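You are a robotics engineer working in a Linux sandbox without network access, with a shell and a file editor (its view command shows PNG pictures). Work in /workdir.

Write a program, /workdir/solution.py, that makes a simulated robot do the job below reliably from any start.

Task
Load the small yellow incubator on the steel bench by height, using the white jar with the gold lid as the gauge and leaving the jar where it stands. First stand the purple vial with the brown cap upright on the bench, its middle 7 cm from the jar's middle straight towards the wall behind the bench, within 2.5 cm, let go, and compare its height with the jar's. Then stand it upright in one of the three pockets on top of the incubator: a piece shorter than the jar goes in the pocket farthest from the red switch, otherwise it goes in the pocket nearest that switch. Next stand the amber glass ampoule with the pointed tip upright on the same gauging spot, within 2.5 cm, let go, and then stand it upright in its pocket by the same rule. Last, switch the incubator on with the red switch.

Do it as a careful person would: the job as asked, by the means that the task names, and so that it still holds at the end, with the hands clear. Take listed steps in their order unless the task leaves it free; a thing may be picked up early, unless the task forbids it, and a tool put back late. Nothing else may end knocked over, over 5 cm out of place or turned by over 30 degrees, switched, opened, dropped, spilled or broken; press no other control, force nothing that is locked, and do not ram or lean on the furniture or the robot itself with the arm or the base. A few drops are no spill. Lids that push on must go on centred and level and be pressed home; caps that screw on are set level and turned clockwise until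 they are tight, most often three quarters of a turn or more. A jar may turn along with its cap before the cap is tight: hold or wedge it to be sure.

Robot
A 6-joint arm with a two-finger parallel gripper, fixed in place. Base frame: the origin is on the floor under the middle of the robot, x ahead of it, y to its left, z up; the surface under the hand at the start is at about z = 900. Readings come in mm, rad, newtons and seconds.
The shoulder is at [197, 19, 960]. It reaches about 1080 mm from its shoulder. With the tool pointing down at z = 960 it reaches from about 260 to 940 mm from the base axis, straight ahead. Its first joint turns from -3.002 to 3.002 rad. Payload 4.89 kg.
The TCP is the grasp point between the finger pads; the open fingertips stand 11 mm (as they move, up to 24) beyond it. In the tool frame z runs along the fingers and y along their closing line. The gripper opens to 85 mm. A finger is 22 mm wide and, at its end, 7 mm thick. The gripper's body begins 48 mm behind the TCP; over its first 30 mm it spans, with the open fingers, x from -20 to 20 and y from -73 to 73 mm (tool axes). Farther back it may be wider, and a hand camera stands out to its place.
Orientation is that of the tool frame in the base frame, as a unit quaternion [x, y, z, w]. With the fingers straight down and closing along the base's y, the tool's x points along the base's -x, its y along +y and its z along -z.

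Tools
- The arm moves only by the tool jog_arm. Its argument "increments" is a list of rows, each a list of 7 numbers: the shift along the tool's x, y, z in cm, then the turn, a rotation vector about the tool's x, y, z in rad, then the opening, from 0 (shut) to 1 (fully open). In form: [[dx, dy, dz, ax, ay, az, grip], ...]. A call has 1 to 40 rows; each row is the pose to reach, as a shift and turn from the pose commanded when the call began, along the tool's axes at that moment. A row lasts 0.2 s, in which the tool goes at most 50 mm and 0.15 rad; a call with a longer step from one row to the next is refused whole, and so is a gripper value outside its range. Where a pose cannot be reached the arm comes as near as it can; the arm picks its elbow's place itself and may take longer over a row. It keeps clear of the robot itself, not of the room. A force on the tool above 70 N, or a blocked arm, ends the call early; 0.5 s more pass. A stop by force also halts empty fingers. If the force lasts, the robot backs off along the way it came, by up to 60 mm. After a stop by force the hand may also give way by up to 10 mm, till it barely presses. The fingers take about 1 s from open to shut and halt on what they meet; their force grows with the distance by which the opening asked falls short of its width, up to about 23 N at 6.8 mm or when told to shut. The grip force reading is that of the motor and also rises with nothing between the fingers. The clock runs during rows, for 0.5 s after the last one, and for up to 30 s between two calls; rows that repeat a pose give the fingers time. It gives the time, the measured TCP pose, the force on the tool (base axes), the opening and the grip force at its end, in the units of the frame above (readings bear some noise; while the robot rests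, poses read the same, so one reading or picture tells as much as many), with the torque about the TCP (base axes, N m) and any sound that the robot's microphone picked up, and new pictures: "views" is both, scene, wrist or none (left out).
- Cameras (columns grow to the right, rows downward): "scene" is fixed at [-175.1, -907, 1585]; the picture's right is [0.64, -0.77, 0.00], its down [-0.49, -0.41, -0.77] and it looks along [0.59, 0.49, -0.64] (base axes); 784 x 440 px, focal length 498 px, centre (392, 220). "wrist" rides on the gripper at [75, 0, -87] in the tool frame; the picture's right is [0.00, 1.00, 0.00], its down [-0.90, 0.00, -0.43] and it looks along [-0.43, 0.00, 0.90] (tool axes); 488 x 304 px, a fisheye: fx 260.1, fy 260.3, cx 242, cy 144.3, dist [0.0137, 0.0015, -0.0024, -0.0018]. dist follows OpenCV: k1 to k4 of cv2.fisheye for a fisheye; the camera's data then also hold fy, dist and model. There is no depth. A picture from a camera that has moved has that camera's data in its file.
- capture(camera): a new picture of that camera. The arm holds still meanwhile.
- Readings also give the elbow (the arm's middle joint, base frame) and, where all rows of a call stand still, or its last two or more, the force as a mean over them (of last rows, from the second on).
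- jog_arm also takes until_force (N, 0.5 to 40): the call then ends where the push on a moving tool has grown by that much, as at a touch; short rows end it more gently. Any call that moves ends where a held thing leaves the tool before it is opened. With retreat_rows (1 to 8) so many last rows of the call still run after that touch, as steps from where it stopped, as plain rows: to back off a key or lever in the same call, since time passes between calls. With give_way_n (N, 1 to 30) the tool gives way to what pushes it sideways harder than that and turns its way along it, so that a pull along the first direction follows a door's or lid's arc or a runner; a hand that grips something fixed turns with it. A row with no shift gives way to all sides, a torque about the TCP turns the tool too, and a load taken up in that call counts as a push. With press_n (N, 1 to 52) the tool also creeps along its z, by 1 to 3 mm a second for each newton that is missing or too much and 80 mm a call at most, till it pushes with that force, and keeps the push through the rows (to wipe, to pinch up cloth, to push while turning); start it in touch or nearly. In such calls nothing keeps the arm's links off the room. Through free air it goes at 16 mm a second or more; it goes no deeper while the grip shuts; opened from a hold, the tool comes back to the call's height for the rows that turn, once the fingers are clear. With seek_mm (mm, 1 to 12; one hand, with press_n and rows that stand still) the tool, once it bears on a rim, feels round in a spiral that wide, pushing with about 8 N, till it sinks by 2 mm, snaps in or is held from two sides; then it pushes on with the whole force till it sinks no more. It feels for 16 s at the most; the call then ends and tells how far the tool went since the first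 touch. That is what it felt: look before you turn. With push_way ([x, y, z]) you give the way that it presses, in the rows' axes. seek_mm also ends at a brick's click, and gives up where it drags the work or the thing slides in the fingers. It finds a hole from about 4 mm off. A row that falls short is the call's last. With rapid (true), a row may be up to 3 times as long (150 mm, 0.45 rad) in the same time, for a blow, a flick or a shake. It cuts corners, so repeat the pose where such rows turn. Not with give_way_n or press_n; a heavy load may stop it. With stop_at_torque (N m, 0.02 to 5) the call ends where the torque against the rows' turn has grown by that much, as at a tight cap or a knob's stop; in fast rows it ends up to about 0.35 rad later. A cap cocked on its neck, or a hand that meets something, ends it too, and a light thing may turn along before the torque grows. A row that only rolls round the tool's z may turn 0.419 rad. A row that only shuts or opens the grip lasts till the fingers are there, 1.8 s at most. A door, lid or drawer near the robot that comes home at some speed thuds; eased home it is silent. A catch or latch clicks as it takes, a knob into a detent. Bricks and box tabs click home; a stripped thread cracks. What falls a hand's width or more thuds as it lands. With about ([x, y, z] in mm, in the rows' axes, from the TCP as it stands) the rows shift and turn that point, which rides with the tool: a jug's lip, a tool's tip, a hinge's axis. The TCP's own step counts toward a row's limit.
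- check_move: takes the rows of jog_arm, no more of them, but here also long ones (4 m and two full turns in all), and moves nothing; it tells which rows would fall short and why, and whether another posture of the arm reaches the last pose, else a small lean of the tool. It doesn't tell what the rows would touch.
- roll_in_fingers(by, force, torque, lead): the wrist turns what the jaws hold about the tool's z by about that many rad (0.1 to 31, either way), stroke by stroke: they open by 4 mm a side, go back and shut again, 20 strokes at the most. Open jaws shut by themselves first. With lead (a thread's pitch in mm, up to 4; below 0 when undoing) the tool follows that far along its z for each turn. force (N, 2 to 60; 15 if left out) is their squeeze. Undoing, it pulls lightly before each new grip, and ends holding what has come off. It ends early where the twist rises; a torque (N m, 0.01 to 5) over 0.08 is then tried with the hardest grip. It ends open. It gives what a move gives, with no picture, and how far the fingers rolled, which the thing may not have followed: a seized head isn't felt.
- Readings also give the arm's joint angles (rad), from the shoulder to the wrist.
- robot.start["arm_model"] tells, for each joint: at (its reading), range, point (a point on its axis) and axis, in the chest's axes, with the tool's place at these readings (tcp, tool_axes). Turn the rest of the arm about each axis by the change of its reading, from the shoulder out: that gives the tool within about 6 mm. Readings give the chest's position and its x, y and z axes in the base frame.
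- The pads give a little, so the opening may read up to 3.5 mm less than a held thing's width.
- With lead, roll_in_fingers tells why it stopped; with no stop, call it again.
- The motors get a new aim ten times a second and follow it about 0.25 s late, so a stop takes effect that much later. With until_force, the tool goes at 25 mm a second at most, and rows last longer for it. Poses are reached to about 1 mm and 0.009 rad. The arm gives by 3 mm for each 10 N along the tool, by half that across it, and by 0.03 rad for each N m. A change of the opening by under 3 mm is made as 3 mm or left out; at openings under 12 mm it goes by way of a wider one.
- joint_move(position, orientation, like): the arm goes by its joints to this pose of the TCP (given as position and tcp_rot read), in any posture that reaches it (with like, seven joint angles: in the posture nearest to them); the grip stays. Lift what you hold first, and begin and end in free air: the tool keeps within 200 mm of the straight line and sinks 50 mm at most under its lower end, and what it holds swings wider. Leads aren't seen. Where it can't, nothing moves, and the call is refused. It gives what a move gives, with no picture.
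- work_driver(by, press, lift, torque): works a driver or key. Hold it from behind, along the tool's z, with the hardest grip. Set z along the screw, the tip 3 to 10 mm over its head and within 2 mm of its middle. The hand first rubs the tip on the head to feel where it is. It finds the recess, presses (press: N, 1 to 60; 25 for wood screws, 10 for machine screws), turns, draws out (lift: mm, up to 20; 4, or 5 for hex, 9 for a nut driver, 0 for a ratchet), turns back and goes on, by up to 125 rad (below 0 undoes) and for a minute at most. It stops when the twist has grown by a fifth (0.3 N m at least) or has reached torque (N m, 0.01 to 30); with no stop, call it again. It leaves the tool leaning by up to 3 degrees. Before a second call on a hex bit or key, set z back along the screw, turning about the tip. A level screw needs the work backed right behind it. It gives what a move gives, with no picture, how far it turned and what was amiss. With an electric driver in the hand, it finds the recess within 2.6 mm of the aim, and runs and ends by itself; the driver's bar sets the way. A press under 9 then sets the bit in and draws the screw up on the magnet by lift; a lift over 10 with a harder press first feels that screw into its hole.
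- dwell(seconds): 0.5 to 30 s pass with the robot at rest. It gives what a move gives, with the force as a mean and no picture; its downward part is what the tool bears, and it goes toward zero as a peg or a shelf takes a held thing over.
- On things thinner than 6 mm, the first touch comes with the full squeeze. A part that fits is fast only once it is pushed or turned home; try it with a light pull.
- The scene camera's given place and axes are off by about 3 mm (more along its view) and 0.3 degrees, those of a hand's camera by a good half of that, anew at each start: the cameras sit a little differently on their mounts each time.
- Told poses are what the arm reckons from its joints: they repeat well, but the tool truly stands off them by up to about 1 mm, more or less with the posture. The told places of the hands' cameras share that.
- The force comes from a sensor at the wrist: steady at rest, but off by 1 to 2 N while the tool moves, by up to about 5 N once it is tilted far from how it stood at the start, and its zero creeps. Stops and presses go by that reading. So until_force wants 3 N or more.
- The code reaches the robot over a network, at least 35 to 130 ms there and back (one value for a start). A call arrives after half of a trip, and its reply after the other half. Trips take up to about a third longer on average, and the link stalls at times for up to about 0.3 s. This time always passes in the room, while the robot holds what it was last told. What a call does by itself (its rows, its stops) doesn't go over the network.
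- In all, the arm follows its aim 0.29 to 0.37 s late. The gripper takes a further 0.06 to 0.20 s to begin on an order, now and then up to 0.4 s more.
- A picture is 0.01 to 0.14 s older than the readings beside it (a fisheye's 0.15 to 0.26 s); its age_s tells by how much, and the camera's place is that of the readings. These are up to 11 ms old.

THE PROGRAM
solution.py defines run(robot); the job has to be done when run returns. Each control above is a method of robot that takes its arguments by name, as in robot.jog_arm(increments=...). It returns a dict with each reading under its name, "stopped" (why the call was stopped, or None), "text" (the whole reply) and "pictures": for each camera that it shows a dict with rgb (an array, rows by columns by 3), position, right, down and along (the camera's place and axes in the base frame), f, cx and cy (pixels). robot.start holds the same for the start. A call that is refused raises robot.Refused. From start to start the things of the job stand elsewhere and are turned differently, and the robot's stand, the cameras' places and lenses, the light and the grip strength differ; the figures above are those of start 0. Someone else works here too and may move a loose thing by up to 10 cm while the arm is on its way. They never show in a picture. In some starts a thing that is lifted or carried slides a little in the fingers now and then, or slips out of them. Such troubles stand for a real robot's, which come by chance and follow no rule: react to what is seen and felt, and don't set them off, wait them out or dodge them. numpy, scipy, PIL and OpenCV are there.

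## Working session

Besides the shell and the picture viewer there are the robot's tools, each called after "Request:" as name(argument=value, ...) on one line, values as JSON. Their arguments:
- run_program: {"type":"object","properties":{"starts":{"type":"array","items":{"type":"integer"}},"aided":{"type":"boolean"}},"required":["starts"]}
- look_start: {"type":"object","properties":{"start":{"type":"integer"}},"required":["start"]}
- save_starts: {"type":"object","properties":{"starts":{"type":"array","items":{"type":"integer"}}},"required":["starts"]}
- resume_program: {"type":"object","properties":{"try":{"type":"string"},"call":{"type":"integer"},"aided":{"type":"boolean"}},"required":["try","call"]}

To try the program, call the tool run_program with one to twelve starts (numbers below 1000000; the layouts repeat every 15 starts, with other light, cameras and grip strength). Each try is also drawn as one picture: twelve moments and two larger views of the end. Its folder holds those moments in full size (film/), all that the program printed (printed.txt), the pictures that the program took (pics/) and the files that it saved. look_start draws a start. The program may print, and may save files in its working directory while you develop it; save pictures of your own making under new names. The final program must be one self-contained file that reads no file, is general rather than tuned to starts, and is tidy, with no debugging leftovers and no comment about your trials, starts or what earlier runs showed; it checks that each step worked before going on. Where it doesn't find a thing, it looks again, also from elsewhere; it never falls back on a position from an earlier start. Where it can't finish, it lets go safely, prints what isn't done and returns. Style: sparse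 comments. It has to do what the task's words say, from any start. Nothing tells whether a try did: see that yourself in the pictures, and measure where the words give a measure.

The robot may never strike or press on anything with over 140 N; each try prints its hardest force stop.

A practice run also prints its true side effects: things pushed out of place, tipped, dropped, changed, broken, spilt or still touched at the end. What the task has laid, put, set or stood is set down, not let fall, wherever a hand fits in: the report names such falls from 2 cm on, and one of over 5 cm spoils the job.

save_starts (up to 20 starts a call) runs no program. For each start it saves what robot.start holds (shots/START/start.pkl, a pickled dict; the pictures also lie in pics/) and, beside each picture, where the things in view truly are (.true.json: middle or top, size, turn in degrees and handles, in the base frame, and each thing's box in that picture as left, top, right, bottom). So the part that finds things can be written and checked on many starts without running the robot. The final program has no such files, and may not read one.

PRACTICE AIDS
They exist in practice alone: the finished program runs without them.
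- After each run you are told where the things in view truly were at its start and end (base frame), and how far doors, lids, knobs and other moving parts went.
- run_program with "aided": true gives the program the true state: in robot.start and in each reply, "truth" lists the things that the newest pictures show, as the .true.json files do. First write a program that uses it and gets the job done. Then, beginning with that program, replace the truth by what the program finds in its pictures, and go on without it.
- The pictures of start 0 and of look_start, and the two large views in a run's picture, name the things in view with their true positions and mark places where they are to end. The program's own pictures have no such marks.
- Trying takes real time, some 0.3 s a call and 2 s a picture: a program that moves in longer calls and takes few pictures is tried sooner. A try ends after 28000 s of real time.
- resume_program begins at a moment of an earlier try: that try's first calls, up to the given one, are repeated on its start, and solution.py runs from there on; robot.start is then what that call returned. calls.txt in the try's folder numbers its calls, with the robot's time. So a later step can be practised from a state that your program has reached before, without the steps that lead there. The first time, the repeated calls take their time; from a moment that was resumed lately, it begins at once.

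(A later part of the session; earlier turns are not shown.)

Request:
run_program(starts=[25,26,28,32,33,34], aided=true)

```text
start 25: the program ran to its end; ended at 220 s after 157 calls; force stops 0; side effects: none; picture: runs/016_start25/film.png
truly, at the start (base frame, mm): spore test vial middle [267.0, -369.0, 924.0], turned 164.0 degrees; sterilizing bench top top [488.0, -191.0, 900.0], turned -135.0 degrees; test incubator left pocket top [406.0, -655.0, 945.0], turned -135.0 degrees; lifting ampoule middle [317.0, -387.0, 928.0], turned -52.0 degrees; test incubator right pocket top [358.0, -703.0, 945.0], turned -135.0 degrees; test incubator power switch middle [300.0, -668.0, 942.0], turned to -7.0 degrees (shut -7.0, open 7.0); steam sterilizer door bolt middle [617.0, -199.0, 1135.0], slid to 0.0 (shut 0.0, open 30.0); steam sterilizer program dial middle [548.0, -265.0, 1050.0], turned to 0.0 degrees (shut 0.0, open 60.0); steam sterilizer start button middle [556.0, -273.0, 960.0], slid to -0.0 (shut 0.0, open 3.0); steam sterilizer dip tube middle [516.0, -460.0, 1034.0], slid to -0.0 (shut 0.0, open 110.0); steam sterilizer door middle [715.0, -132.0, 1051.0], turned to 0.0 degrees (shut 0.0, open 105.0); steam sterilizer middle [754.0, -335.0, 1045.0], turned -135.0 degrees; sterilizer feed cup middle [516.0, -460.0, 945.0], turned 135.0 degrees
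truly, at the end (base frame, mm): spore test vial middle [405.0, -654.0, 969.0], turned 139.0 degrees; sterilizing bench top top [488.0, -191.0, 900.0], turned -135.0 degrees; test incubator left pocket top [406.0, -655.0, 945.0], turned -135.0 degrees; lifting ampoule middle [358.0, -703.0, 973.0], turned -75.0 degrees; test incubator right pocket top [358.0, -703.0, 945.0], turned -135.0 degrees; test incubator power switch middle [300.0, -668.0, 942.0], turned to 7.0 degrees (shut -7.0, open 7.0); lid of the jar of firming cream middle [71.0, -636.0, 948.0], turned 135.0 degrees; jar of firming cream middle [71.0, -636.0, 925.0], turned 135.0 degrees; test incubator middle [366.0, -663.0, 933.0], turned -135.0 degrees; steam sterilizer dip tube middle [516.0, -460.0, 1034.0], slid to -0.0 (shut 0.0, open 110.0); sterilizer feed cup middle [516.0, -460.0, 945.0], turned 135.0 degrees; water still start button middle [98.0, -873.0, 935.0], slid to -0.0 (shut 0.0, open 3.0); steam sterilizer program dial middle [548.0, -265.0, 1050.0], turned to 0.0 degrees (shut 0.0, open 60.0); water still lid middle [196.0, -920.0, 1140.0], turned to -0.0 degrees (shut 0.0, open 100.0); water still middle [194.0, -916.0, 1005.0], turned -135.0 degrees; steam sterilizer start button middle [556.0, -273.0, 960.0], slid to -0.0 (shut 0.0, open 3.0)
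truly, parts that move: test incubator power switch turns from -7 (shut) to 7 (open) degrees: -7 at the start, -7 to 7 on the way, 7 at the end; steam sterilizer door bolt slides from 0 (shut) to 30 (open) mm: 0 at the start, 0 to 0 on the way, 0 at the end; steam sterilizer program dial turns from 0 (shut) to 60 (open) degrees: 0 at the start, 0 to 0 on the way, 0 at the end; steam sterilizer start button slides from 0 (shut) to 3 (open) mm: -0 at the start, -0 to -0 on the way, -0 at the end; steam sterilizer dip tube slides from 0 (shut) to 110 (open) mm: -0 at the start, -0 to -0 on the way, -0 at the end; steam sterilizer door turns from 0 (shut) to 105 (open) degrees: 0 at the start, 0 to 0 on the way, 0 at the end; sterilizing bench fourth stack top drawer slides from 0 (shut) to 359 (open) mm: 0 at the start, 0 to 0 on the way, 0 at the end; water still lid turns from 0 (shut) to 100 (open) degrees: -0 at the start, -0 to -0 on the way, -0 at the end
>>> The vial measures 48.0 mm, the jar 55.8 mm.
>>> The ampoule measures 55.6 mm, the jar 55.8 mm.
>>> Both pieces are loaded and it is on.

start 26: the program ran to its end; ended at 222 s after 159 calls; force stops 0; side effects: none; picture: runs/016_start26/film.png
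truly, at the start (base frame, mm): spore test vial middle [362.0, -286.0, 924.0], turned -144.0 degrees; sterilizing bench top top [488.0, -191.0, 900.0], turned -135.0 degrees; test incubator left pocket top [406.0, -655.0, 945.0], turned -135.0 degrees; lifting ampoule middle [270.0, -266.0, 928.0], turned -95.0 degrees; test incubator right pocket top [358.0, -703.0, 945.0], turned -135.0 degrees; test incubator power switch middle [300.0, -668.0, 942.0], turned to -7.0 degrees (shut -7.0, open 7.0); steam sterilizer door bolt middle [617.0, -199.0, 1135.0], slid to 0.0 (shut 0.0, open 30.0); steam sterilizer program dial middle [548.0, -265.0, 1050.0], turned to 0.0 degrees (shut 0.0, open 60.0); steam sterilizer start button middle [556.0, -273.0, 960.0], slid to -0.0 (shut 0.0, open 3.0); steam sterilizer door middle [715.0, -132.0, 1051.0], turned to 0.0 degrees (shut 0.0, open 105.0); steam sterilizer dip tube middle [516.0, -460.0, 1034.0], slid to -0.0 (shut 0.0, open 110.0); steam sterilizer middle [754.0, -335.0, 1045.0], turned -135.0 degrees; sterilizer feed cup middle [516.0, -460.0, 945.0], turned 135.0 degrees; sterilizing bench third stack top drawer middle [547.0, -250.0, 744.0], slid to 0.0 (shut 0.0, open 359.0)
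truly, at the end (base frame, mm): spore test vial middle [405.0, -655.0, 969.0], turned -148.0 degrees; sterilizing bench top top [488.0, -191.0, 900.0], turned -135.0 degrees; test incubator left pocket top [406.0, -655.0, 945.0], turned -135.0 degrees; lifting ampoule middle [358.0, -703.0, 973.0], turned -120.0 degrees; test incubator right pocket top [358.0, -703.0, 945.0], turned -135.0 degrees; test incubator power switch middle [300.0, -668.0, 942.0], turned to 7.0 degrees (shut -7.0, open 7.0); lid of the jar of firming cream middle [71.0, -636.0, 948.0], turned 135.0 degrees; jar of firming cream middle [71.0, -636.0, 925.0], turned 135.0 degrees; test incubator middle [366.0, -663.0, 933.0], turned -135.0 degrees; steam sterilizer dip tube middle [516.0, -460.0, 1034.0], slid to -0.0 (shut 0.0, open 110.0); sterilizer feed cup middle [516.0, -460.0, 945.0], turned 135.0 degrees; sterilizing bench fourth stack top drawer middle [196.0, -601.0, 744.0], slid to 0.0 (shut 0.0, open 359.0); water still start button middle [98.0, -873.0, 935.0], slid to -0.0 (shut 0.0, open 3.0); steam sterilizer program dial middle [548.0, -265.0, 1050.0], turned to 0.0 degrees (shut 0.0, open 60.0); water still lid middle [196.0, -920.0, 1140.0], turned to -0.0 degrees (shut 0.0, open 100.0); water still middle [194.0, -916.0, 1005.0], turned -135.0 degrees
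truly, parts that move: test incubator power switch turns from -7 (shut) to 7 (open) degrees: -7 at the start, -7 to 7 on the way, 7 at the end; steam sterilizer door bolt slides from 0 (shut) to 30 (open) mm: 0 at the start, 0 to 0 on the way, 0 at the end; steam sterilizer program dial turns from 0 (shut) to 60 (open) degrees: 0 at the start, 0 to 0 on the way, 0 at the end; steam sterilizer start button slides from 0 (shut) to 3 (open) mm: -0 at the start, -0 to -0 on the way, -0 at the end; steam sterilizer door turns from 0 (shut) to 105 (open) degrees: 0 at the start, 0 to 0 on the way, 0 at the end; steam sterilizer dip tube slides from 0 (shut) to 110 (open) mm: -0 at the start, -0 to -0 on the way, -0 at the end; sterilizing bench third stack top drawer slides from 0 (shut) to 359 (open) mm: 0 at the start, 0 to 0 on the way, 0 at the end; sterilizing bench fourth stack top drawer slides from 0 (shut) to 359 (open) mm: 0 at the start, 0 to 0 on the way, 0 at the end
>>> The vial measures 48.3 mm, the jar 55.4 mm.
>>> The ampoule measures 56.3 mm, the jar 55.3 mm.
>>> Both pieces are loaded and it is on.

start 28: the program ran to its end; ended at 324 s after 232 calls; force stops 0; side effects: none; picture: runs/016_start28/film.png
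truly, at the start (base frame, mm): spore test vial middle [347.0, -384.0, 924.0], turned -34.0 degrees; sterilizing bench top top [523.0, -226.0, 900.0], turned -135.0 degrees; test incubator left pocket top [441.0, -690.0, 945.0], turned -135.0 degrees; lifting ampoule middle [294.0, -591.0, 928.0], turned -151.0 degrees; test incubator right pocket top [393.0, -738.0, 945.0], turned -135.0 degrees; test incubator power switch middle [335.0, -703.0, 942.0], turned to -7.0 degrees (shut -7.0, open 7.0); steam sterilizer door bolt middle [652.0, -235.0, 1135.0], slid to 0.0 (shut 0.0, open 30.0); steam sterilizer program dial middle [584.0, -301.0, 1050.0], turned to 0.0 degrees (shut 0.0, open 60.0); steam sterilizer start button middle [592.0, -309.0, 960.0], slid to -0.0 (shut 0.0, open 3.0); steam sterilizer door middle [750.0, -167.0, 1051.0], turned to 0.0 degrees (shut 0.0, open 105.0); steam sterilizer dip tube middle [552.0, -495.0, 1034.0], slid to -0.0 (shut 0.0, open 110.0); steam sterilizer middle [789.0, -371.0, 1045.0], turned -135.0 degrees; sterilizer feed cup middle [552.0, -495.0, 945.0], turned 135.0 degrees
truly, at the end (base frame, mm): spore test vial middle [441.0, -689.0, 969.0], turned -74.0 degrees; sterilizing bench top top [523.0, -226.0, 900.0], turned -135.0 degrees; test incubator left pocket top [441.0, -690.0, 945.0], turned -135.0 degrees; lifting ampoule middle [393.0, -739.0, 973.0], turned -60.0 degrees; test incubator right pocket top [393.0, -738.0, 945.0], turned -135.0 degrees; test incubator power switch middle [336.0, -703.0, 942.0], turned to 7.0 degrees (shut -7.0, open 7.0); lid of the jar of firming cream middle [106.0, -672.0, 948.0], turned 135.0 degrees; jar of firming cream middle [106.0, -672.0, 925.0], turned 135.0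 degrees; test incubator middle [401.0, -698.0, 933.0], turned -135.0 degrees; steam sterilizer dip tube middle [552.0, -495.0, 1034.0], slid to -0.0 (shut 0.0, open 110.0); sterilizer feed cup middle [552.0, -495.0, 945.0], turned 135.0 degrees; sterilizing bench fourth stack top drawer middle [232.0, -636.0, 744.0], slid to 0.0 (shut 0.0, open 359.0); water still start button middle [133.0, -908.0, 935.0], slid to -0.0 (shut 0.0, open 3.0); water still lid middle [231.0, -956.0, 1140.0], turned to -0.0 degrees (shut 0.0, open 100.0); water still middle [230.0, -951.0, 1005.0], turned -135.0 degrees; steam sterilizer start button middle [592.0, -309.0, 960.0], slid to -0.0 (shut 0.0, open 3.0)
truly, parts that move: test incubator power switch turns from -7 (shut) to 7 (open) degrees: -7 at the start, -7 to 7 on the way, 7 at the end; steam sterilizer door bolt slides from 0 (shut) to 30 (open) mm: 0 at the start, 0 to 0 on the way, 0 at the end; steam sterilizer program dial turns from 0 (shut) to 60 (open) degrees: 0 at the start, 0 to 0 on the way, 0 at the end; steam sterilizer start button slides from 0 (shut) to 3 (open) mm: -0 at the start, -0 to -0 on the way, -0 at the end; steam sterilizer door turns from 0 (shut) to 105 (open) degrees: 0 at the start, 0 to 0 on the way, 0 at the end; steam sterilizer dip tube slides from 0 (shut) to 110 (open) mm: -0 at the start, -0 to -0 on the way, -0 at the end; sterilizing bench fourth stack top drawer slides from 0 (shut) to 359 (open) mm: 0 at the start, 0 to 0 on the way, 0 at the end; water still lid turns from 0 (shut) to 100 (open) degrees: -0 at the start, -0 to -0 on the way, -0 at the end
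>>> The vial measures 47.8 mm, the jar 55.4 mm.
>>> Setback: injected drop in load/insert
>>> Setback: injected drop in gauge/carry
>>> Setback: the ampoule isn't where it was
>>> The ampoule measures 55.9 mm, the jar 55.3 mm.
>>> Both pieces are loaded and it is on.

start 32: the program ran to its end; ended at 398 s after 289 calls; force stops 0; side effects: none; picture: runs/016_start32/film.png
truly, at the start (base frame, mm): spore test vial middle [387.0, -367.0, 924.0], turned 116.0 degrees; sterilizing bench top top [523.0, -226.0, 900.0], turned -135.0 degrees; test incubator left pocket top [441.0, -690.0, 945.0], turned -135.0 degrees; lifting ampoule middle [325.0, -501.0, 928.0], turned 108.0 degrees; test incubator right pocket top [393.0, -738.0, 945.0], turned -135.0 degrees; test incubator power switch middle [335.0, -703.0, 942.0], turned to -7.0 degrees (shut -7.0, open 7.0); steam sterilizer program dial middle [584.0, -301.0, 1050.0], turned to 0.0 degrees (shut 0.0, open 60.0); steam sterilizer start button middle [592.0, -309.0, 960.0], slid to -0.0 (shut 0.0, open 3.0); steam sterilizer dip tube middle [552.0, -495.0, 1034.0], slid to -0.0 (shut 0.0, open 110.0); sterilizer feed cup middle [552.0, -495.0, 945.0], turned 135.0 degrees; steam sterilizer door middle [750.0, -167.0, 1051.0], turned to 0.0 degrees (shut 0.0, open 105.0); steam sterilizer middle [789.0, -371.0, 1045.0], turned -135.0 degrees; sterilizing bench third stack top drawer middle [582.0, -285.0, 744.0], slid to 0.0 (shut 0.0, open 359.0)
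truly, at the end (base frame, mm): spore test vial middle [441.0, -690.0, 969.0], turned 51.0 degrees; sterilizing bench top top [523.0, -226.0, 900.0], turned -135.0 degrees; test incubator left pocket top [441.0, -690.0, 945.0], turned -135.0 degrees; lifting ampoule middle [392.0, -739.0, 973.0], turned 85.0 degrees; test incubator right pocket top [393.0, -738.0, 945.0], turned -135.0 degrees; test incubator power switch middle [336.0, -703.0, 942.0], turned to 7.0 degrees (shut -7.0, open 7.0); lid of the jar of firming cream middle [106.0, -672.0, 948.0], turned 135.0 degrees; jar of firming cream middle [106.0, -672.0, 925.0], turned 135.0 degrees; test incubator middle [401.0, -698.0, 933.0], turned -135.0 degrees; steam sterilizer dip tube middle [552.0, -495.0, 1034.0], slid to -0.0 (shut 0.0, open 110.0); sterilizer feed cup middle [552.0, -495.0, 945.0], turned 135.0 degrees; sterilizing bench fourth stack top drawer middle [232.0, -636.0, 744.0], slid to 0.0 (shut 0.0, open 359.0); water still start button middle [133.0, -908.0, 935.0], slid to -0.0 (shut 0.0, open 3.0); steam sterilizer program dial middle [584.0, -301.0, 1050.0], turned to 0.0 degrees (shut 0.0, open 60.0); water still lid middle [231.0, -956.0, 1140.0], turned to -0.0 degrees (shut 0.0, open 100.0); water still middle [230.0, -951.0, 1005.0], turned -135.0 degrees
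truly, parts that move: test incubator power switch turns from -7 (shut) to 7 (open) degrees: -7 at the start, -7 to 7 on the way, 7 at the end; steam sterilizer program dial turns from 0 (shut) to 60 (open) degrees: 0 at the start, 0 to 0 on the way, 0 at the end; steam sterilizer start button slides from 0 (shut) to 3 (open) mm: -0 at the start, -0 to -0 on the way, -0 at the end; steam sterilizer dip tube slides from 0 (shut) to 110 (open) mm: -0 at the start, -0 to -0 on the way, -0 at the end; steam sterilizer door turns from 0 (shut) to 105 (open) degrees: 0 at the start, 0 to 0 on the way, 0 at the end; sterilizing bench third stack top drawer slides from 0 (shut) to 359 (open) mm: 0 at the start, 0 to 0 on the way, 0 at the end; sterilizing bench fourth stack top drawer slides from 0 (shut) to 359 (open) mm: 0 at the start, 0 to 0 on the way, 0 at the end; water still lid turns from 0 (shut) to 100 (open) degrees: -0 at the start, -0 to -0 on the way, -0 at the end
>>> The vial measures 48.1 mm, the jar 55.5 mm.
>>> Setback: injected drop in load/insert
>>> Setback: injected drop in load/insert
>>> The ampoule measures 56.0 mm, the jar 55.4 mm.
>>> Both pieces are loaded and it is on.

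start 33: the program ran to its end; ended at 237 s after 177 calls; force stops 0; side effects: none; picture: runs/016_start33/film.png
truly, at the start (base frame, mm): spore test vial middle [378.0, -379.0, 924.0], turned 111.0 degrees; sterilizing bench top top [523.0, -226.0, 900.0], turned -135.0 degrees; test incubator left pocket top [441.0, -690.0, 945.0], turned -135.0 degrees; lifting ampoule middle [368.0, -465.0, 928.0], turned -77.0 degrees; test incubator right pocket top [393.0, -738.0, 945.0], turned -135.0 degrees; test incubator power switch middle [335.0, -703.0, 942.0], turned to -7.0 degrees (shut -7.0, open 7.0); steam sterilizer dip tube middle [552.0, -495.0, 1034.0], slid to -0.0 (shut 0.0, open 110.0); lid of the jar of firming cream middle [106.0, -672.0, 948.0], turned 135.0 degrees; jar of firming cream middle [106.0, -672.0, 925.0], turned 135.0 degrees; sterilizer feed cup middle [552.0, -495.0, 945.0], turned 135.0 degrees; steam sterilizer start button middle [592.0, -309.0, 960.0], slid to -0.0 (shut 0.0, open 3.0)
truly, at the end (base frame, mm): spore test vial middle [441.0, -689.0, 969.0], turned 36.0 degrees; sterilizing bench top top [523.0, -226.0, 900.0], turned -135.0 degrees; test incubator left pocket top [441.0, -690.0, 945.0], turned -135.0 degrees; lifting ampoule middle [393.0, -738.0, 973.0], turned -103.0 degrees; test incubator right pocket top [393.0, -738.0, 945.0], turned -135.0 degrees; test incubator power switch middle [335.0, -703.0, 942.0], turned to 7.0 degrees (shut -7.0, open 7.0); lid of the jar of firming cream middle [106.0, -672.0, 948.0], turned 135.0 degrees; jar of firming cream middle [106.0, -672.0, 925.0], turned 135.0 degrees; test incubator middle [401.0, -698.0, 933.0], turned -135.0 degrees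; steam sterilizer dip tube middle [552.0, -495.0, 1034.0], slid to -0.0 (shut 0.0, open 110.0); sterilizer feed cup middle [552.0, -495.0, 945.0], turned 135.0 degrees; sterilizing bench fourth stack top drawer middle [232.0, -636.0, 744.0], slid to 0.0 (shut 0.0, open 359.0); water still start button middle [133.0, -908.0, 935.0], slid to -0.0 (shut 0.0, open 3.0); water still lid middle [231.0, -956.0, 1140.0], turned to -0.0 degrees (shut 0.0, open 100.0); water still middle [230.0, -951.0, 1005.0], turned -135.0 degrees; steam sterilizer program dial middle [584.0, -301.0, 1050.0], turned to 0.0 degrees (shut 0.0, open 60.0)
truly, parts that move: test incubator power switch turns from -7 (shut) to 7 (open) degrees: -7 at the start, -7 to 7 on the way, 7 at the end; steam sterilizer dip tube slides from 0 (shut) to 110 (open) mm: -0 at the start, -0 to -0 on the way, -0 at the end; steam sterilizer start button slides from 0 (shut) to 3 (open) mm: -0 at the start, -0 to -0 on the way, -0 at the end; sterilizing bench fourth stack top drawer slides from 0 (shut) to 359 (open) mm: 0 at the start, 0 to 0 on the way, 0 at the end; steam sterilizer program dial turns from 0 (shut) to 60 (open) degrees: 0 at the start, 0 to 0 on the way, 0 at the end; water still lid turns from 0 (shut) to 100 (open) degrees: -0 at the start, -0 to -0 on the way, -0 at the end; water still start button slides from 0 (shut) to 3 (open) mm: -0 at the start, -0 to -0 on the way, -0 at the end; sterilizing bench third stack top drawer slides from 0 (shut) to 359 (open) mm: 0 at the start, 0 to 0 on the way, 0 at the end
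>>> Setback: injected drop in gauge/carry
>>> The vial measures 47.4 mm, the jar 55.3 mm.
>>> The ampoule measures 55.5 mm, the jar 55.5 mm.
>>> Both pieces are loaded and it is on.

start 34: the program ran to its end; ended at 382 s after 279 calls; force stops 0; side effects: none; picture: runs/016_start34/film.png
truly, at the start (base frame, mm): spore test vial middle [326.0, -459.0, 924.0], turned 167.0 degrees; sterilizing bench top top [559.0, -262.0, 900.0], turned -135.0 degrees; test incubator left pocket top [477.0, -725.0, 945.0], turned -135.0 degrees; lifting ampoule middle [290.0, -516.0, 928.0], turned -13.0 degrees; test incubator right pocket top [429.0, -774.0, 945.0], turned -135.0 degrees; test incubator power switch middle [371.0, -738.0, 942.0], turned to -7.0 degrees (shut -7.0, open 7.0); steam sterilizer door bolt middle [687.0, -270.0, 1135.0], slid to 0.0 (shut 0.0, open 30.0); steam sterilizer program dial middle [619.0, -336.0, 1050.0], turned to 0.0 degrees (shut 0.0, open 60.0); steam sterilizer start button middle [627.0, -344.0, 960.0], slid to -0.0 (shut 0.0, open 3.0); steam sterilizer door middle [785.0, -203.0, 1051.0], turned to 0.0 degrees (shut 0.0, open 105.0); steam sterilizer dip tube middle [587.0, -530.0, 1034.0], slid to -0.0 (shut 0.0, open 110.0); steam sterilizer middle [825.0, -406.0, 1045.0], turned -135.0 degrees; sterilizer feed cup middle [587.0, -530.0, 945.0], turned 135.0 degrees; sterilizing bench third stack top drawer middle [618.0, -321.0, 744.0], slid to 0.0 (shut 0.0, open 359.0)
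truly, at the end (base frame, mm): spore test vial middle [476.0, -726.0, 969.0], turned 85.0 degrees; sterilizing bench top top [559.0, -262.0, 900.0], turned -135.0 degrees; test incubator left pocket top [477.0, -726.0, 945.0], turned -135.0 degrees; lifting ampoule middle [428.0, -773.0, 973.0], turned 126.0 degrees; test incubator right pocket top [429.0, -774.0, 945.0], turned -135.0 degrees; test incubator power switch middle [371.0, -739.0, 942.0], turned to 7.0 degrees (shut -7.0, open 7.0); lid of the jar of firming cream middle [141.0, -707.0, 948.0], turned 135.0 degrees; jar of firming cream middle [141.0, -707.0, 925.0], turned 135.0 degrees; test incubator middle [437.0, -734.0, 933.0], turned -135.0 degrees; steam sterilizer dip tube middle [587.0, -530.0, 1034.0], slid to -0.0 (shut 0.0, open 110.0); sterilizer feed cup middle [587.0, -530.0, 945.0], turned 135.0 degrees; sterilizing bench fourth stack top drawer middle [267.0, -671.0, 744.0], slid to 0.0 (shut 0.0, open 359.0); water still start button middle [169.0, -944.0, 935.0], slid to -0.0 (shut 0.0, open 3.0); steam sterilizer program dial middle [619.0, -336.0, 1050.0], turned to 0.0 degrees (shut 0.0, open 60.0); water still lid middle [266.0, -991.0, 1140.0], turned to -0.0 degrees (shut 0.0, open 100.0); water still middle [265.0, -986.0, 1005.0], turned -135.0 degrees
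truly, parts that move: test incubator power switch turns from -7 (shut) to 7 (open) degrees: -7 at the start, -7 to 7 on the way, 7 at the end; steam sterilizer door bolt slides from 0 (shut) to 30 (open) mm: 0 at the start, 0 to 0 on the way, 0 at the end; steam sterilizer program dial turns from 0 (shut) to 60 (open) degrees: 0 at the start, 0 to 0 on the way, 0 at the end; steam sterilizer start button slides from 0 (shut) to 3 (open) mm: -0 at the start, -0 to -0 on the way, -0 at the end; steam sterilizer door turns from 0 (shut) to 105 (open) degrees: 0 at the start, 0 to 0 on the way, 0 at the end; steam sterilizer dip tube slides from 0 (shut) to 110 (open) mm: -0 at the start, -0 to -0 on the way, -0 at the end; sterilizing bench third stack top drawer slides from 0 (shut) to 359 (open) mm: 0 at the start, 0 to 0 on the way, 0 at the end; sterilizing bench fourth stack top drawer slides from 0 (shut) to 359 (open) mm: 0 at the start, 0 to 0 on the way, 0 at the end
>>> Setback: injected drop in gauge/carry
>>> The vial measures 47.9 mm, the jar 55.3 mm.
>>> The ampoule measures 56.2 mm, the jar 55.4 mm.
>>> Setback: injected drop in load/insert
>>> Both pieces are loaded and it is on.
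```

```bash
cd /workdir && ls && cat build.sh && cat p1_vision.py
```

```text
acc.py
aided1.py
aided2.py
build.sh
cal.py
cam.py
col.py
dev_tail.py
ed.py
ev.py
ev2.py
ev3.py
ev4.py
exp_drop.py
explore_base.py
holds.py
m1.py
m2.py
m3.py
mont.py
p1_vision.py
p2_job.py
pics
runs
shots
show.py
slip.py
solution.py
start0
t1.py
t2.py
t3.py
tab.py
tr.sh
v
cd /workdir
if [ "$1" = final ]; then cat p1_vision.py p2_job.py | grep -v '^ *trace(' > solution.py; else cat p1_vision.py p2_job.py dev_tail.py | sed "s/^_DROP = 0/_DROP = ${1:-0}/" > solution.py; fi
python -c "import solution" && wc -l p1_vision.py p2_job.py solution.py | tr '\n' ' '
"""Gauge a vial and an ampoule against a jar, load them into the incubator and switch it on.

Things are located by fitting simple shape models to colour maps of the pictures. Lengths are in mm.
"""
from dataclasses import dataclass, replace
from itertools import chain, product

import cv2
import numpy as np
from scipy.spatial import KDTree
from scipy.spatial.transform import Rotation

UP = np.array([0.0, 0.0, 1.0])
BENCH = 900.0
VIAL, AMPOULE, JAR, INCUBATOR = "vial", "ampoule", "jar", "incubator"
OTHER = {VIAL: AMPOULE, AMPOULE: VIAL}
WARM, PURPLE, GOLD, YELLOW, RED, LIT = range(6)

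# Round things, as bands from the foot up: (bottom, its radius, top, its radius, colour).
BANDS = {
    VIAL: [(0, 7, 15.5, 7, PURPLE), (15.5, 7.3, 31.5, 7.3, None), (31.5, 7, 34.5, 7, PURPLE),
           (34.5, 8.5, 48, 8.5, WARM)],
    AMPOULE: [(0, 8, 4.5, 8, WARM), (4.5, 8.2, 22, 8.2, None), (22, 8, 29, 8, WARM),
              (29, 8, 36.5, 3, WARM), (36.5, 3, 44, 4.5, WARM), (44, 4.5, 56, 2, WARM)],
    JAR: [(0, 33, 40, 33, None), (40, 33.5, 56, 33.5, GOLD)],
}

# The incubator, from the bench under its middle pocket: x towards the switch's end, y to the back.
POCKET_PITCH, POCKET_FLOOR, POCKET_RIM = 34.0, 45.0, 67.0
ROCKER = np.array([50.0, -64.6, 42.0])
PANEL_UP = np.array([0.0, 0.42, 0.907])
PANEL_OUT = np.array([0.0, -0.907, 0.42])

# How well a shape has to match a picture to be believed.
SURE = {INCUBATOR: 0.72, JAR: 0.85, VIAL: 0.7, AMPOULE: 0.7}

GAUGE_DISTANCE = 70.0
SAME_HEIGHT = 4.0

FINGERTIP = 23.5
CAMERA = np.array([75.0, 0.0, -87.0])
LOW, HIGH = 22.0, 78.0
# Where the fingertips go, from a piece's foot: on the bench, for a pocket, lying, and lying to be stood up.
GRIP_AT = {VIAL: (26, 27, 36, 39), AMPOULE: (15, 22, 17, 21)}
FOR_BENCH, FOR_POCKET, LYING, ASLANT = range(4)
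# Viewpoints in the incubator's axes: x, y, and the hand's turn and lean.
LOOKOUTS = [(-20, -330, 0, 0), (-200, -330, 0, 0), (160, -330, 0, 0), (100, -170, 0, 10), (0, 30, -90, 0),
            (-350, -330, 0, 0), (300, -300, 30, 0)]


def unit(v):
    return v / np.linalg.norm(v)


def level(v):
    return v * np.array([1.0, 1.0, 0.0])


def on_bench(point):
    return level(point) + UP * BENCH


def about_up(degrees):
    return Rotation.from_euler("z", degrees, degrees=True).as_matrix()


def turned(v, degrees):
    return about_up(degrees) @ v


def ramp(x, low, high):
    return np.clip((x - low) / (high - low), 0, 1)


def apart(a, b):
    return np.linalg.norm(level(a - b))


def angle_between(a, b):
    """The turn about the vertical, in degrees, that takes one direction to another."""
    return np.degrees(np.arctan2(np.cross(a, b)[2], level(a) @ b))


def fingertip(gap):
    """How far the fingertips stand beyond the TCP."""
    return 24.0 - 13.0 * (gap / 85.0) ** 2.4


# ---------------------------------------------------------------- shapes

@dataclass
class Round:
    """A vial, ampoule or jar: the middle of its foot, its axis, its height over the model's, and if in a pocket."""
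    kind: str
    foot: np.ndarray
    axis: np.ndarray
    stretch: float = 1.0
    sunk: bool = False

    @property
    def height(self):
        return BANDS[self.kind][-1][2] * self.stretch

    @property
    def radius(self):
        return max(band[1] for band in BANDS[self.kind])

    @property
    def middle(self):
        return self.foot + self.axis * self.height / 2

    @property
    def extent(self):
        return np.hypot(self.height / 2, self.radius)

    @property
    def colours(self):
        return [GOLD] if self.kind == JAR else [WARM, PURPLE]

    @property
    def upright(self):
        return self.axis[2] > 0.95

    @property
    def lying(self):
        return abs(self.axis[2]) < 0.5

    @property
    def bottom(self):
        return self.middle[2] - abs(self.axis[2]) * self.height / 2 - np.linalg.norm(self.axis[:2]) * self.radius

    def moved(self, shift=(0, 0, 0), turn=(0, 0, 0), grow=0.0):
        axis = Rotation.from_rotvec(turn).apply(self.axis)
        foot = self.middle + shift - axis * self.height / 2
        return replace(self, foot=foot, axis=axis, stretch=self.stretch * (1 + grow / self.height))

    def parts(self, eye):
        a = unit(np.cross(self.axis, [0.6, 0.48, 0.64]))
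        angles = np.linspace(0, 2 * np.pi, 40 if self.kind == JAR else 20, endpoint=False)[:, None]
        ring = np.cos(angles) * a + np.sin(angles) * np.cross(self.axis, a)
        step = self.axis * self.stretch
        eye_level = (eye - self.foot) @ self.axis / self.stretch
        far_first = sorted(BANDS[self.kind], key=lambda b: -abs((b[0] + b[2]) / 2 - eye_level))
        bands = [(self.foot + np.vstack([ring * r0 + step * z0, ring * r1 + step * z1]), colour)
                 for z0, r0, z1, r1, colour in far_first]
        return [band for band in bands if not self.sunk or band[0][:, 2].max() > BENCH + POCKET_RIM]


def block(half_x, y0, y1, z0, z1, rounding):
    return np.array([(sx * (half_x - rounding * (1 - np.cos(t))), y + sy * rounding * (1 - np.sin(t)), z)
                     for sx in (-1, 1) for y, sy in ((y0, 1), (y1, -1)) for z in (z0, z1)
                     for t in np.linspace(0, np.pi / 2, 4)])


def on_panel(x0, x1, corners):
    return np.array([ROCKER + [x, 0, 0] + PANEL_UP * up + PANEL_OUT * out
                     for x in (x0, x1) for up, out in corners])


INCUBATOR_PARTS = [
    (block(73.8, -50, 23.7, 5, 43.9, 11), YELLOW),
    (block(50.8, -17, 17.3, 45, 62.4, 3), YELLOW),
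    (np.array([(x, y, z) for x in (-73.4, 73.4)
               for y, z in ((-70.5, 6), (-70.5, 15.3), (-50.9, 61.5), (-19.9, 61.5), (-19.9, 6))]), YELLOW),
    (on_panel(-108.7, -46.5, [(-3.3, -1.8), (14.8, -1.8)]), None),
    (on_panel(-10.7, 10.7, [(-15, -1.8), (15, -1.8)]), None),
    (on_panel(-8.7, 8.7, [(-13.7, 0), (13.7, 0), (-13.7, 2.8), (11.7, 7.5)]), RED),
]


@dataclass
class Incubator:
    foot: np.ndarray
    back: np.ndarray
    kind = INCUBATOR
    colours = [YELLOW, RED]
    extent = 95.0
    lying = False

    @property
    def axes(self):
        return np.array([np.cross(self.back, UP), self.back, UP])

    @property
    def middle(self):
        return self.at([0, -27, 35])

    def at(self, local):
        return self.foot + np.asarray(local) @ self.axes

    def pocket(self, index):
        """The floor of a pocket: -1 is farthest from the switch, 1 nearest."""
        return self.at([index * POCKET_PITCH, 0, POCKET_FLOOR])

    def covers(self, point, margin):
        x, y, _ = self.axes @ (point - self.foot)
        return abs(x) < 74 + margin and -62 - margin < y < 24 + margin

    def moved(self, shift=(0, 0, 0), turn=(0, 0, 0), grow=0.0):
        return Incubator(self.foot + shift, Rotation.from_rotvec(turn).apply(self.back))

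    def parts(self, eye):
        return [(self.at(points), colour) for points, colour in INCUBATOR_PARTS]


@dataclass
class Fingers:
    position: np.ndarray
    axes: np.ndarray
    gap: float

    def parts(self, eye):
        tip, half = fingertip(self.gap), self.gap / 2
        pad = [(11, half, tip), (11, half + 8, tip), (13, half, tip - 38), (13, half + 15, tip - 38)]
        links = [(20, half, tip - 38), (20, half + 31, tip - 44), (20, 6, -80), (20, 73, -70)]
        return [(self.position + np.array([(sx * x, sy * y, z) for x, y, z in part for sx in (-1, 1)])
                 @ self.axes.T, None) for part in (pad, links) for sy in (-1, 1)]


def cloud(thing):
    """Points that fill a shape."""
    points = [(corners[:, None] * share + corners * (1 - share)).reshape(-1, 3)
              for corners, _ in thing.parts(thing.middle) for share in np.linspace(0, 0.5, 9)]
    return np.unique(np.round(np.vstack(points) / [2, 2, 0.5]), axis=0) * [2, 2, 0.5]


# ---------------------------------------------------------------- seeing

def colour_maps(rgb):
    """How far each pixel has each colour, from 0 to 1, with the mostly grey scene as the white."""
    image = cv2.GaussianBlur(rgb.astype(np.float32), (0, 0), 0.7)
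    green = image[..., 1]
    low, high = np.percentile(green, [35, 95])
    usable = image[(green >= max(low, 1)) & (green <= high)]
    ratios = np.log((usable + 1) / (usable[:, 1:2] + 1))
    greyish = (np.abs(ratios[:, 0] - ratios[:, 2]) < 0.62)
    image = image / np.exp(np.median(ratios[greyish] if greyish.any() else ratios, axis=0))
    red, blue = (np.log((image[..., c] + 4) / (image[..., 1] + 4)) for c in (0, 2))
    rust = red + 0.2 * blue
    maps = [ramp(rust, 0.11, 0.24) * ramp(-blue, 0.02, 0.16) * ramp(rust, 0.9, 0.7),
            ramp(blue, 0.08, 0.32) * ramp(red, 0.03, 0.14),
            ramp(-blue, 0.07, 0.22) * ramp(red, 0.0, 0.06) * ramp(rust, 0.26, 0.18),
            ramp(-blue, 0.3, 0.5) * ramp(red, -0.08, 0.03) * ramp(rust, 0.3, 0.2),
            ramp(rust, 0.5, 0.9) * ramp(blue, 0.5, 0.3),
            np.ones_like(red)]
    lit = ramp(image.max(axis=2), 9, 20)
    return (np.dstack(maps) * lit[..., None]).astype(np.float32)


class View:
    """One picture with its camera, and the things known to hide parts of it."""

    def __init__(self, picture, hiding=(), offset=0.0):
        self.rgb = picture["rgb"]
        self.eye = np.array(picture["position"], float) + offset
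        self.axes = np.array([picture["right"], picture["down"], picture["along"]], float)
        self.focal = np.array([picture["f"], picture.get("fy", picture["f"])])
        self.centre = np.array([picture["cx"], picture["cy"]])
        self.dist = picture["dist"] if picture.get("model") == "fisheye" else None
        self.maps = colour_maps(self.rgb)
        self.hiding = list(hiding)

    def _bulge(self, angle):
        return 1 + sum(k * angle ** (2 * i + 2) for i, k in enumerate(self.dist))

    def project(self, points):
        q = (points - self.eye) @ self.axes.T
        if self.dist is None:
            return q[..., :2] / np.maximum(q[..., 2:], 1e-6) * self.focal + self.centre
        r = np.hypot(q[..., :1], q[..., 1:2]) + 1e-9
        angle = np.minimum(np.arctan2(r, q[..., 2:]), 1.5)
        return q[..., :2] / r * angle * self._bulge(angle) * self.focal + self.centre

    def hit(self, pixels, z):
        """Where the rays of these pixels meet the level z."""
        m = (pixels - self.centre) / self.focal
        r = np.linalg.norm(m, axis=-1, keepdims=True) + 1e-9
        angle = np.arctan(r)
        if self.dist is not None:
            for _ in range(6):
                angle = r / self._bulge(angle)
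        rays = np.concatenate([m / r * np.sin(angle), np.cos(angle)], axis=-1) @ self.axes
        return self.eye + rays * (z - self.eye[2]) / np.minimum(rays[..., 2:], -1e-3)

    def sample(self, image, points):
        pixels = self.project(points).astype(np.float32)
        return cv2.remap(image, pixels[..., 0], pixels[..., 1], cv2.INTER_LINEAR)

    def blobs(self, mask, z, smallest, largest):
        """The middle pixels of the patches whose area, if they are at level z, is in this range."""
        _, _, stats, middles = cv2.connectedComponentsWithStats(mask.astype(np.uint8))
        found = []
        for count, pixel in zip(stats[1:, cv2.CC_STAT_AREA], middles[1:]):
            distance = np.linalg.norm(self.hit(pixel, z) - self.eye)
            area = count * (distance / self.focal[0]) ** 2
            if count >= 8 and distance < 1600 and smallest < area < largest:
                found.append((area, pixel))
        return [pixel for _, pixel in sorted(found, key=lambda f: -f[0])]


class Window:
    """An undistorted cut-out of a view round one thing, in which shapes are drawn and compared."""
    FINE = 3

    def __init__(self, view, thing, margin=15, hiding=None):
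        self.eye, self.colours = view.eye, thing.colours
        distance = np.linalg.norm(thing.middle - view.eye)
        along = (thing.middle - view.eye) / distance
        right = unit(np.cross(view.axes[1], along))
        self.axes = np.array([right, np.cross(along, right), along])
        spread = np.tan(np.arcsin(min((thing.extent + margin) / distance, 0.8)))
        self.focal = min(max(view.focal[0], distance), 130 / spread)
        self.pixel_size = distance / self.focal
        self.half = int(spread * self.focal) + 1
        self.size = 2 * self.half + 1
        grid = np.mgrid[-self.half:self.half + 1, -self.half:self.half + 1] / self.focal
        points = view.eye + np.dstack([grid[1], grid[0], np.ones_like(grid[0])]) @ self.axes
        self.free = view.sample(view.maps[..., LIT], points)[..., None]
        self.seen = np.dstack([view.sample(view.maps[..., c], points) for c in self.colours])
        self.seen /= np.maximum(self.free, 1e-3)
        for other in view.hiding if hiding is None else hiding:
            self.free[self.outline(other, 1.5) > 0] = 0

    def _hulls(self, thing, scale):
        for points, colour in thing.parts(self.eye):
            q = (points - self.eye) @ self.axes.T
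            if q[:, 2].max() > 5:
                pixels = q[:, :2] / np.maximum(q[:, 2:], 5) * self.focal + self.half
                yield cv2.convexHull(np.round(((pixels + 0.5) * scale - 0.5) * 16).astype(np.int32)), colour

    def outline(self, thing, margin):
        canvas = np.zeros((self.size, self.size), np.uint8)
        for hull, _ in self._hulls(thing, 1):
            cv2.fillConvexPoly(canvas, hull, 1, cv2.LINE_8, 4)
        width = 2 * int(round(margin / self.pixel_size)) + 1
        return cv2.dilate(canvas, cv2.getStructuringElement(cv2.MORPH_ELLIPSE, (width, width)))

    def draw(self, thing):
        canvas = np.zeros((self.size * self.FINE, self.size * self.FINE, len(self.colours)), np.uint8)
        for hull, colour in self._hulls(thing, self.FINE):
            cv2.fillConvexPoly(canvas, hull, [255 * (c == colour) for c in self.colours], cv2.LINE_8, 4)
        small = cv2.resize(canvas, (self.size, self.size), interpolation=cv2.INTER_AREA)
        return small.reshape(self.seen.shape).astype(np.float32) / 255

    def misfit(self, thing, blur):
        return cv2.GaussianBlur((self.draw(thing) - self.seen) * self.free, (0, 0), blur).ravel()

    def match(self, thing):
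        """The overlap of drawn and seen colour, from 0 to 1; low too if little of the thing shows."""
        drawn = self.draw(thing)
        near = self.outline(thing, 5)[..., None] * self.free
        least = (0.9 if thing.kind == JAR else 0.6) * drawn.sum()
        union = max((np.maximum(drawn, self.seen) * near).sum(), least, 1.0)
        return float((np.minimum(drawn, self.seen) * near).sum() / union)


def slide(direction, spread):
    return np.r_[direction, 0, 0, 0, 0], spread


def swing(axis, degrees, arm=25.0):
    return np.r_[0, 0, 0, np.asarray(axis) / arm, 0], np.radians(degrees) * arm


def grow(spread):
    return np.r_[0, 0, 0, 0, 0, 0, 1.0], spread


ON_LEVEL = [slide([1, 0, 0], 30), slide([0, 1, 0], 30)]
HEADINGS = [turned([1, 0, 0], angle) for angle in range(0, 360, 20)]


def fit(windows, thing, freedoms, blurs=(3.0, 1.2)):
    """Move a shape within its freedoms (direction, expected spread) till it matches the windows best."""
    basis = np.array([direction for direction, _ in freedoms])
    stiffness = np.array([2.0 / spread ** 2 for _, spread in freedoms])

    def posed(x):
        change = x @ basis
        return thing.moved(change[:3], change[3:6], change[6])

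    x = np.zeros(len(basis))
    for blur in blurs:
        def misfit(values):
            return np.concatenate([w.misfit(posed(values), blur) for w in windows])

        def cost(values, errors):
            return errors @ errors + stiffness @ values ** 2

        step = 0.4 * blur * min(w.pixel_size for w in windows) + 0.2
        errors = misfit(x)
        for _ in range(8):
            slopes = np.array([(misfit(x + d) - misfit(x - d)) / (2 * step) for d in step * np.eye(len(x))])
            move = -np.linalg.solve(slopes @ slopes.T + np.diag(stiffness), slopes @ errors + stiffness * x)
            trials = [(x + k * move, misfit(x + k * move)) for k in (0.4, 1.0, 2.0)]
            best, best_errors = min(trials, key=lambda t: cost(*t))
            if cost(best, best_errors) >= cost(x, errors):
                break
            x, errors, done = best, best_errors, np.abs(best - x).max() < 0.06 * blur
            if done:
                break
    result = posed(x)
    return result, min(w.match(result) for w in windows)


def freedoms_at_rest(thing):
    if thing.kind == INCUBATOR:
        return ON_LEVEL + [swing(UP, 20, 70)]
    return ON_LEVEL + [swing(UP, 30)] if thing.lying else ON_LEVEL


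def resting_poses(kind, patch, view, pixel, incubator):
    """The ways a piece may stand or lie if this pixel shows its patch, so far from its foot."""
    def posed(axis, z, sunk=False):
        return Round(kind, view.hit(pixel, BENCH + z) - axis * patch, axis, sunk=sunk)

    ends = [(UP, patch)] + [(-UP, BANDS[VIAL][-1][2] - patch)] * (kind == VIAL)
    for floor in (0, POCKET_RIM - 3):
        poses = [posed(axis, floor + z) for axis, z in ends + [(heading, 8) for heading in HEADINGS]]
        yield from (pose for pose in poses if incubator.covers(pose.middle, -6) == bool(floor))
    for pose in (posed(axis, POCKET_FLOOR + z, True) for axis, z in ends):
        if min(apart(pose.middle, incubator.pocket(index)) for index in (-1, 0, 1)) < 12:
            yield pose


def guesses(view, kind, incubator):
    """Rough poses, in one group for each patch of the kind's colour."""
    if kind == INCUBATOR:
        for pixel in view.blobs(view.maps[..., YELLOW] > 0.5, BENCH + 45, 1500, 30000)[:4]:
            yield [Incubator(view.hit(pixel, BENCH + 45) - 45 * UP + 25 * back, back) for back in HEADINGS]
    elif kind == JAR:
        for pixel in view.blobs(view.maps[..., GOLD] > 0.5, BENCH + 52, 900, 7000)[:4]:
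            yield [Round(JAR, view.hit(pixel, BENCH + 52) - 52 * UP, UP)]
    else:
        for colour, patches in ((WARM, {VIAL: 41, AMPOULE: 35}), (PURPLE, {VIAL: 8})):
            for pixel in view.blobs(view.maps[..., colour] > 0.5, BENCH + 35, 70, 1100)[:10]:
                yield [pose for piece, patch in patches.items()
                       for pose in resting_poses(piece, patch, view, pixel, incubator)]


def recognise(view, kind, incubator):
    """The best fitting thing for each patch, with its match, the best first."""
    def merit(fitted):
        # From afar a standing piece looks much like one that lies.
        return fitted[1] - 0.08 * fitted[0].lying

    def in_line(thing, other):
        return np.linalg.norm(np.cross(thing.middle - view.eye, unit(other.middle - view.eye))) < 14

    found = []
    for group in filter(None, guesses(view, kind, incubator)):
        window = Window(view, group[0], 45, view.hiding + [incubator] * (kind == JAR))
        ranked = sorted(group, key=lambda guess: np.square(window.misfit(guess, 3.0)).sum())
        tried = ranked[:3] + [guess for guess in ranked[3:] if kind != INCUBATOR and not guess.lying]
        found.append(max((fit([window], guess, freedoms_at_rest(guess)) for guess in tried), key=merit))
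    found.sort(key=merit, reverse=True)
    return [(thing, match) for rank, (thing, match) in enumerate(found)
            if not any(in_line(thing, better) for better, _ in found[:rank])]
```

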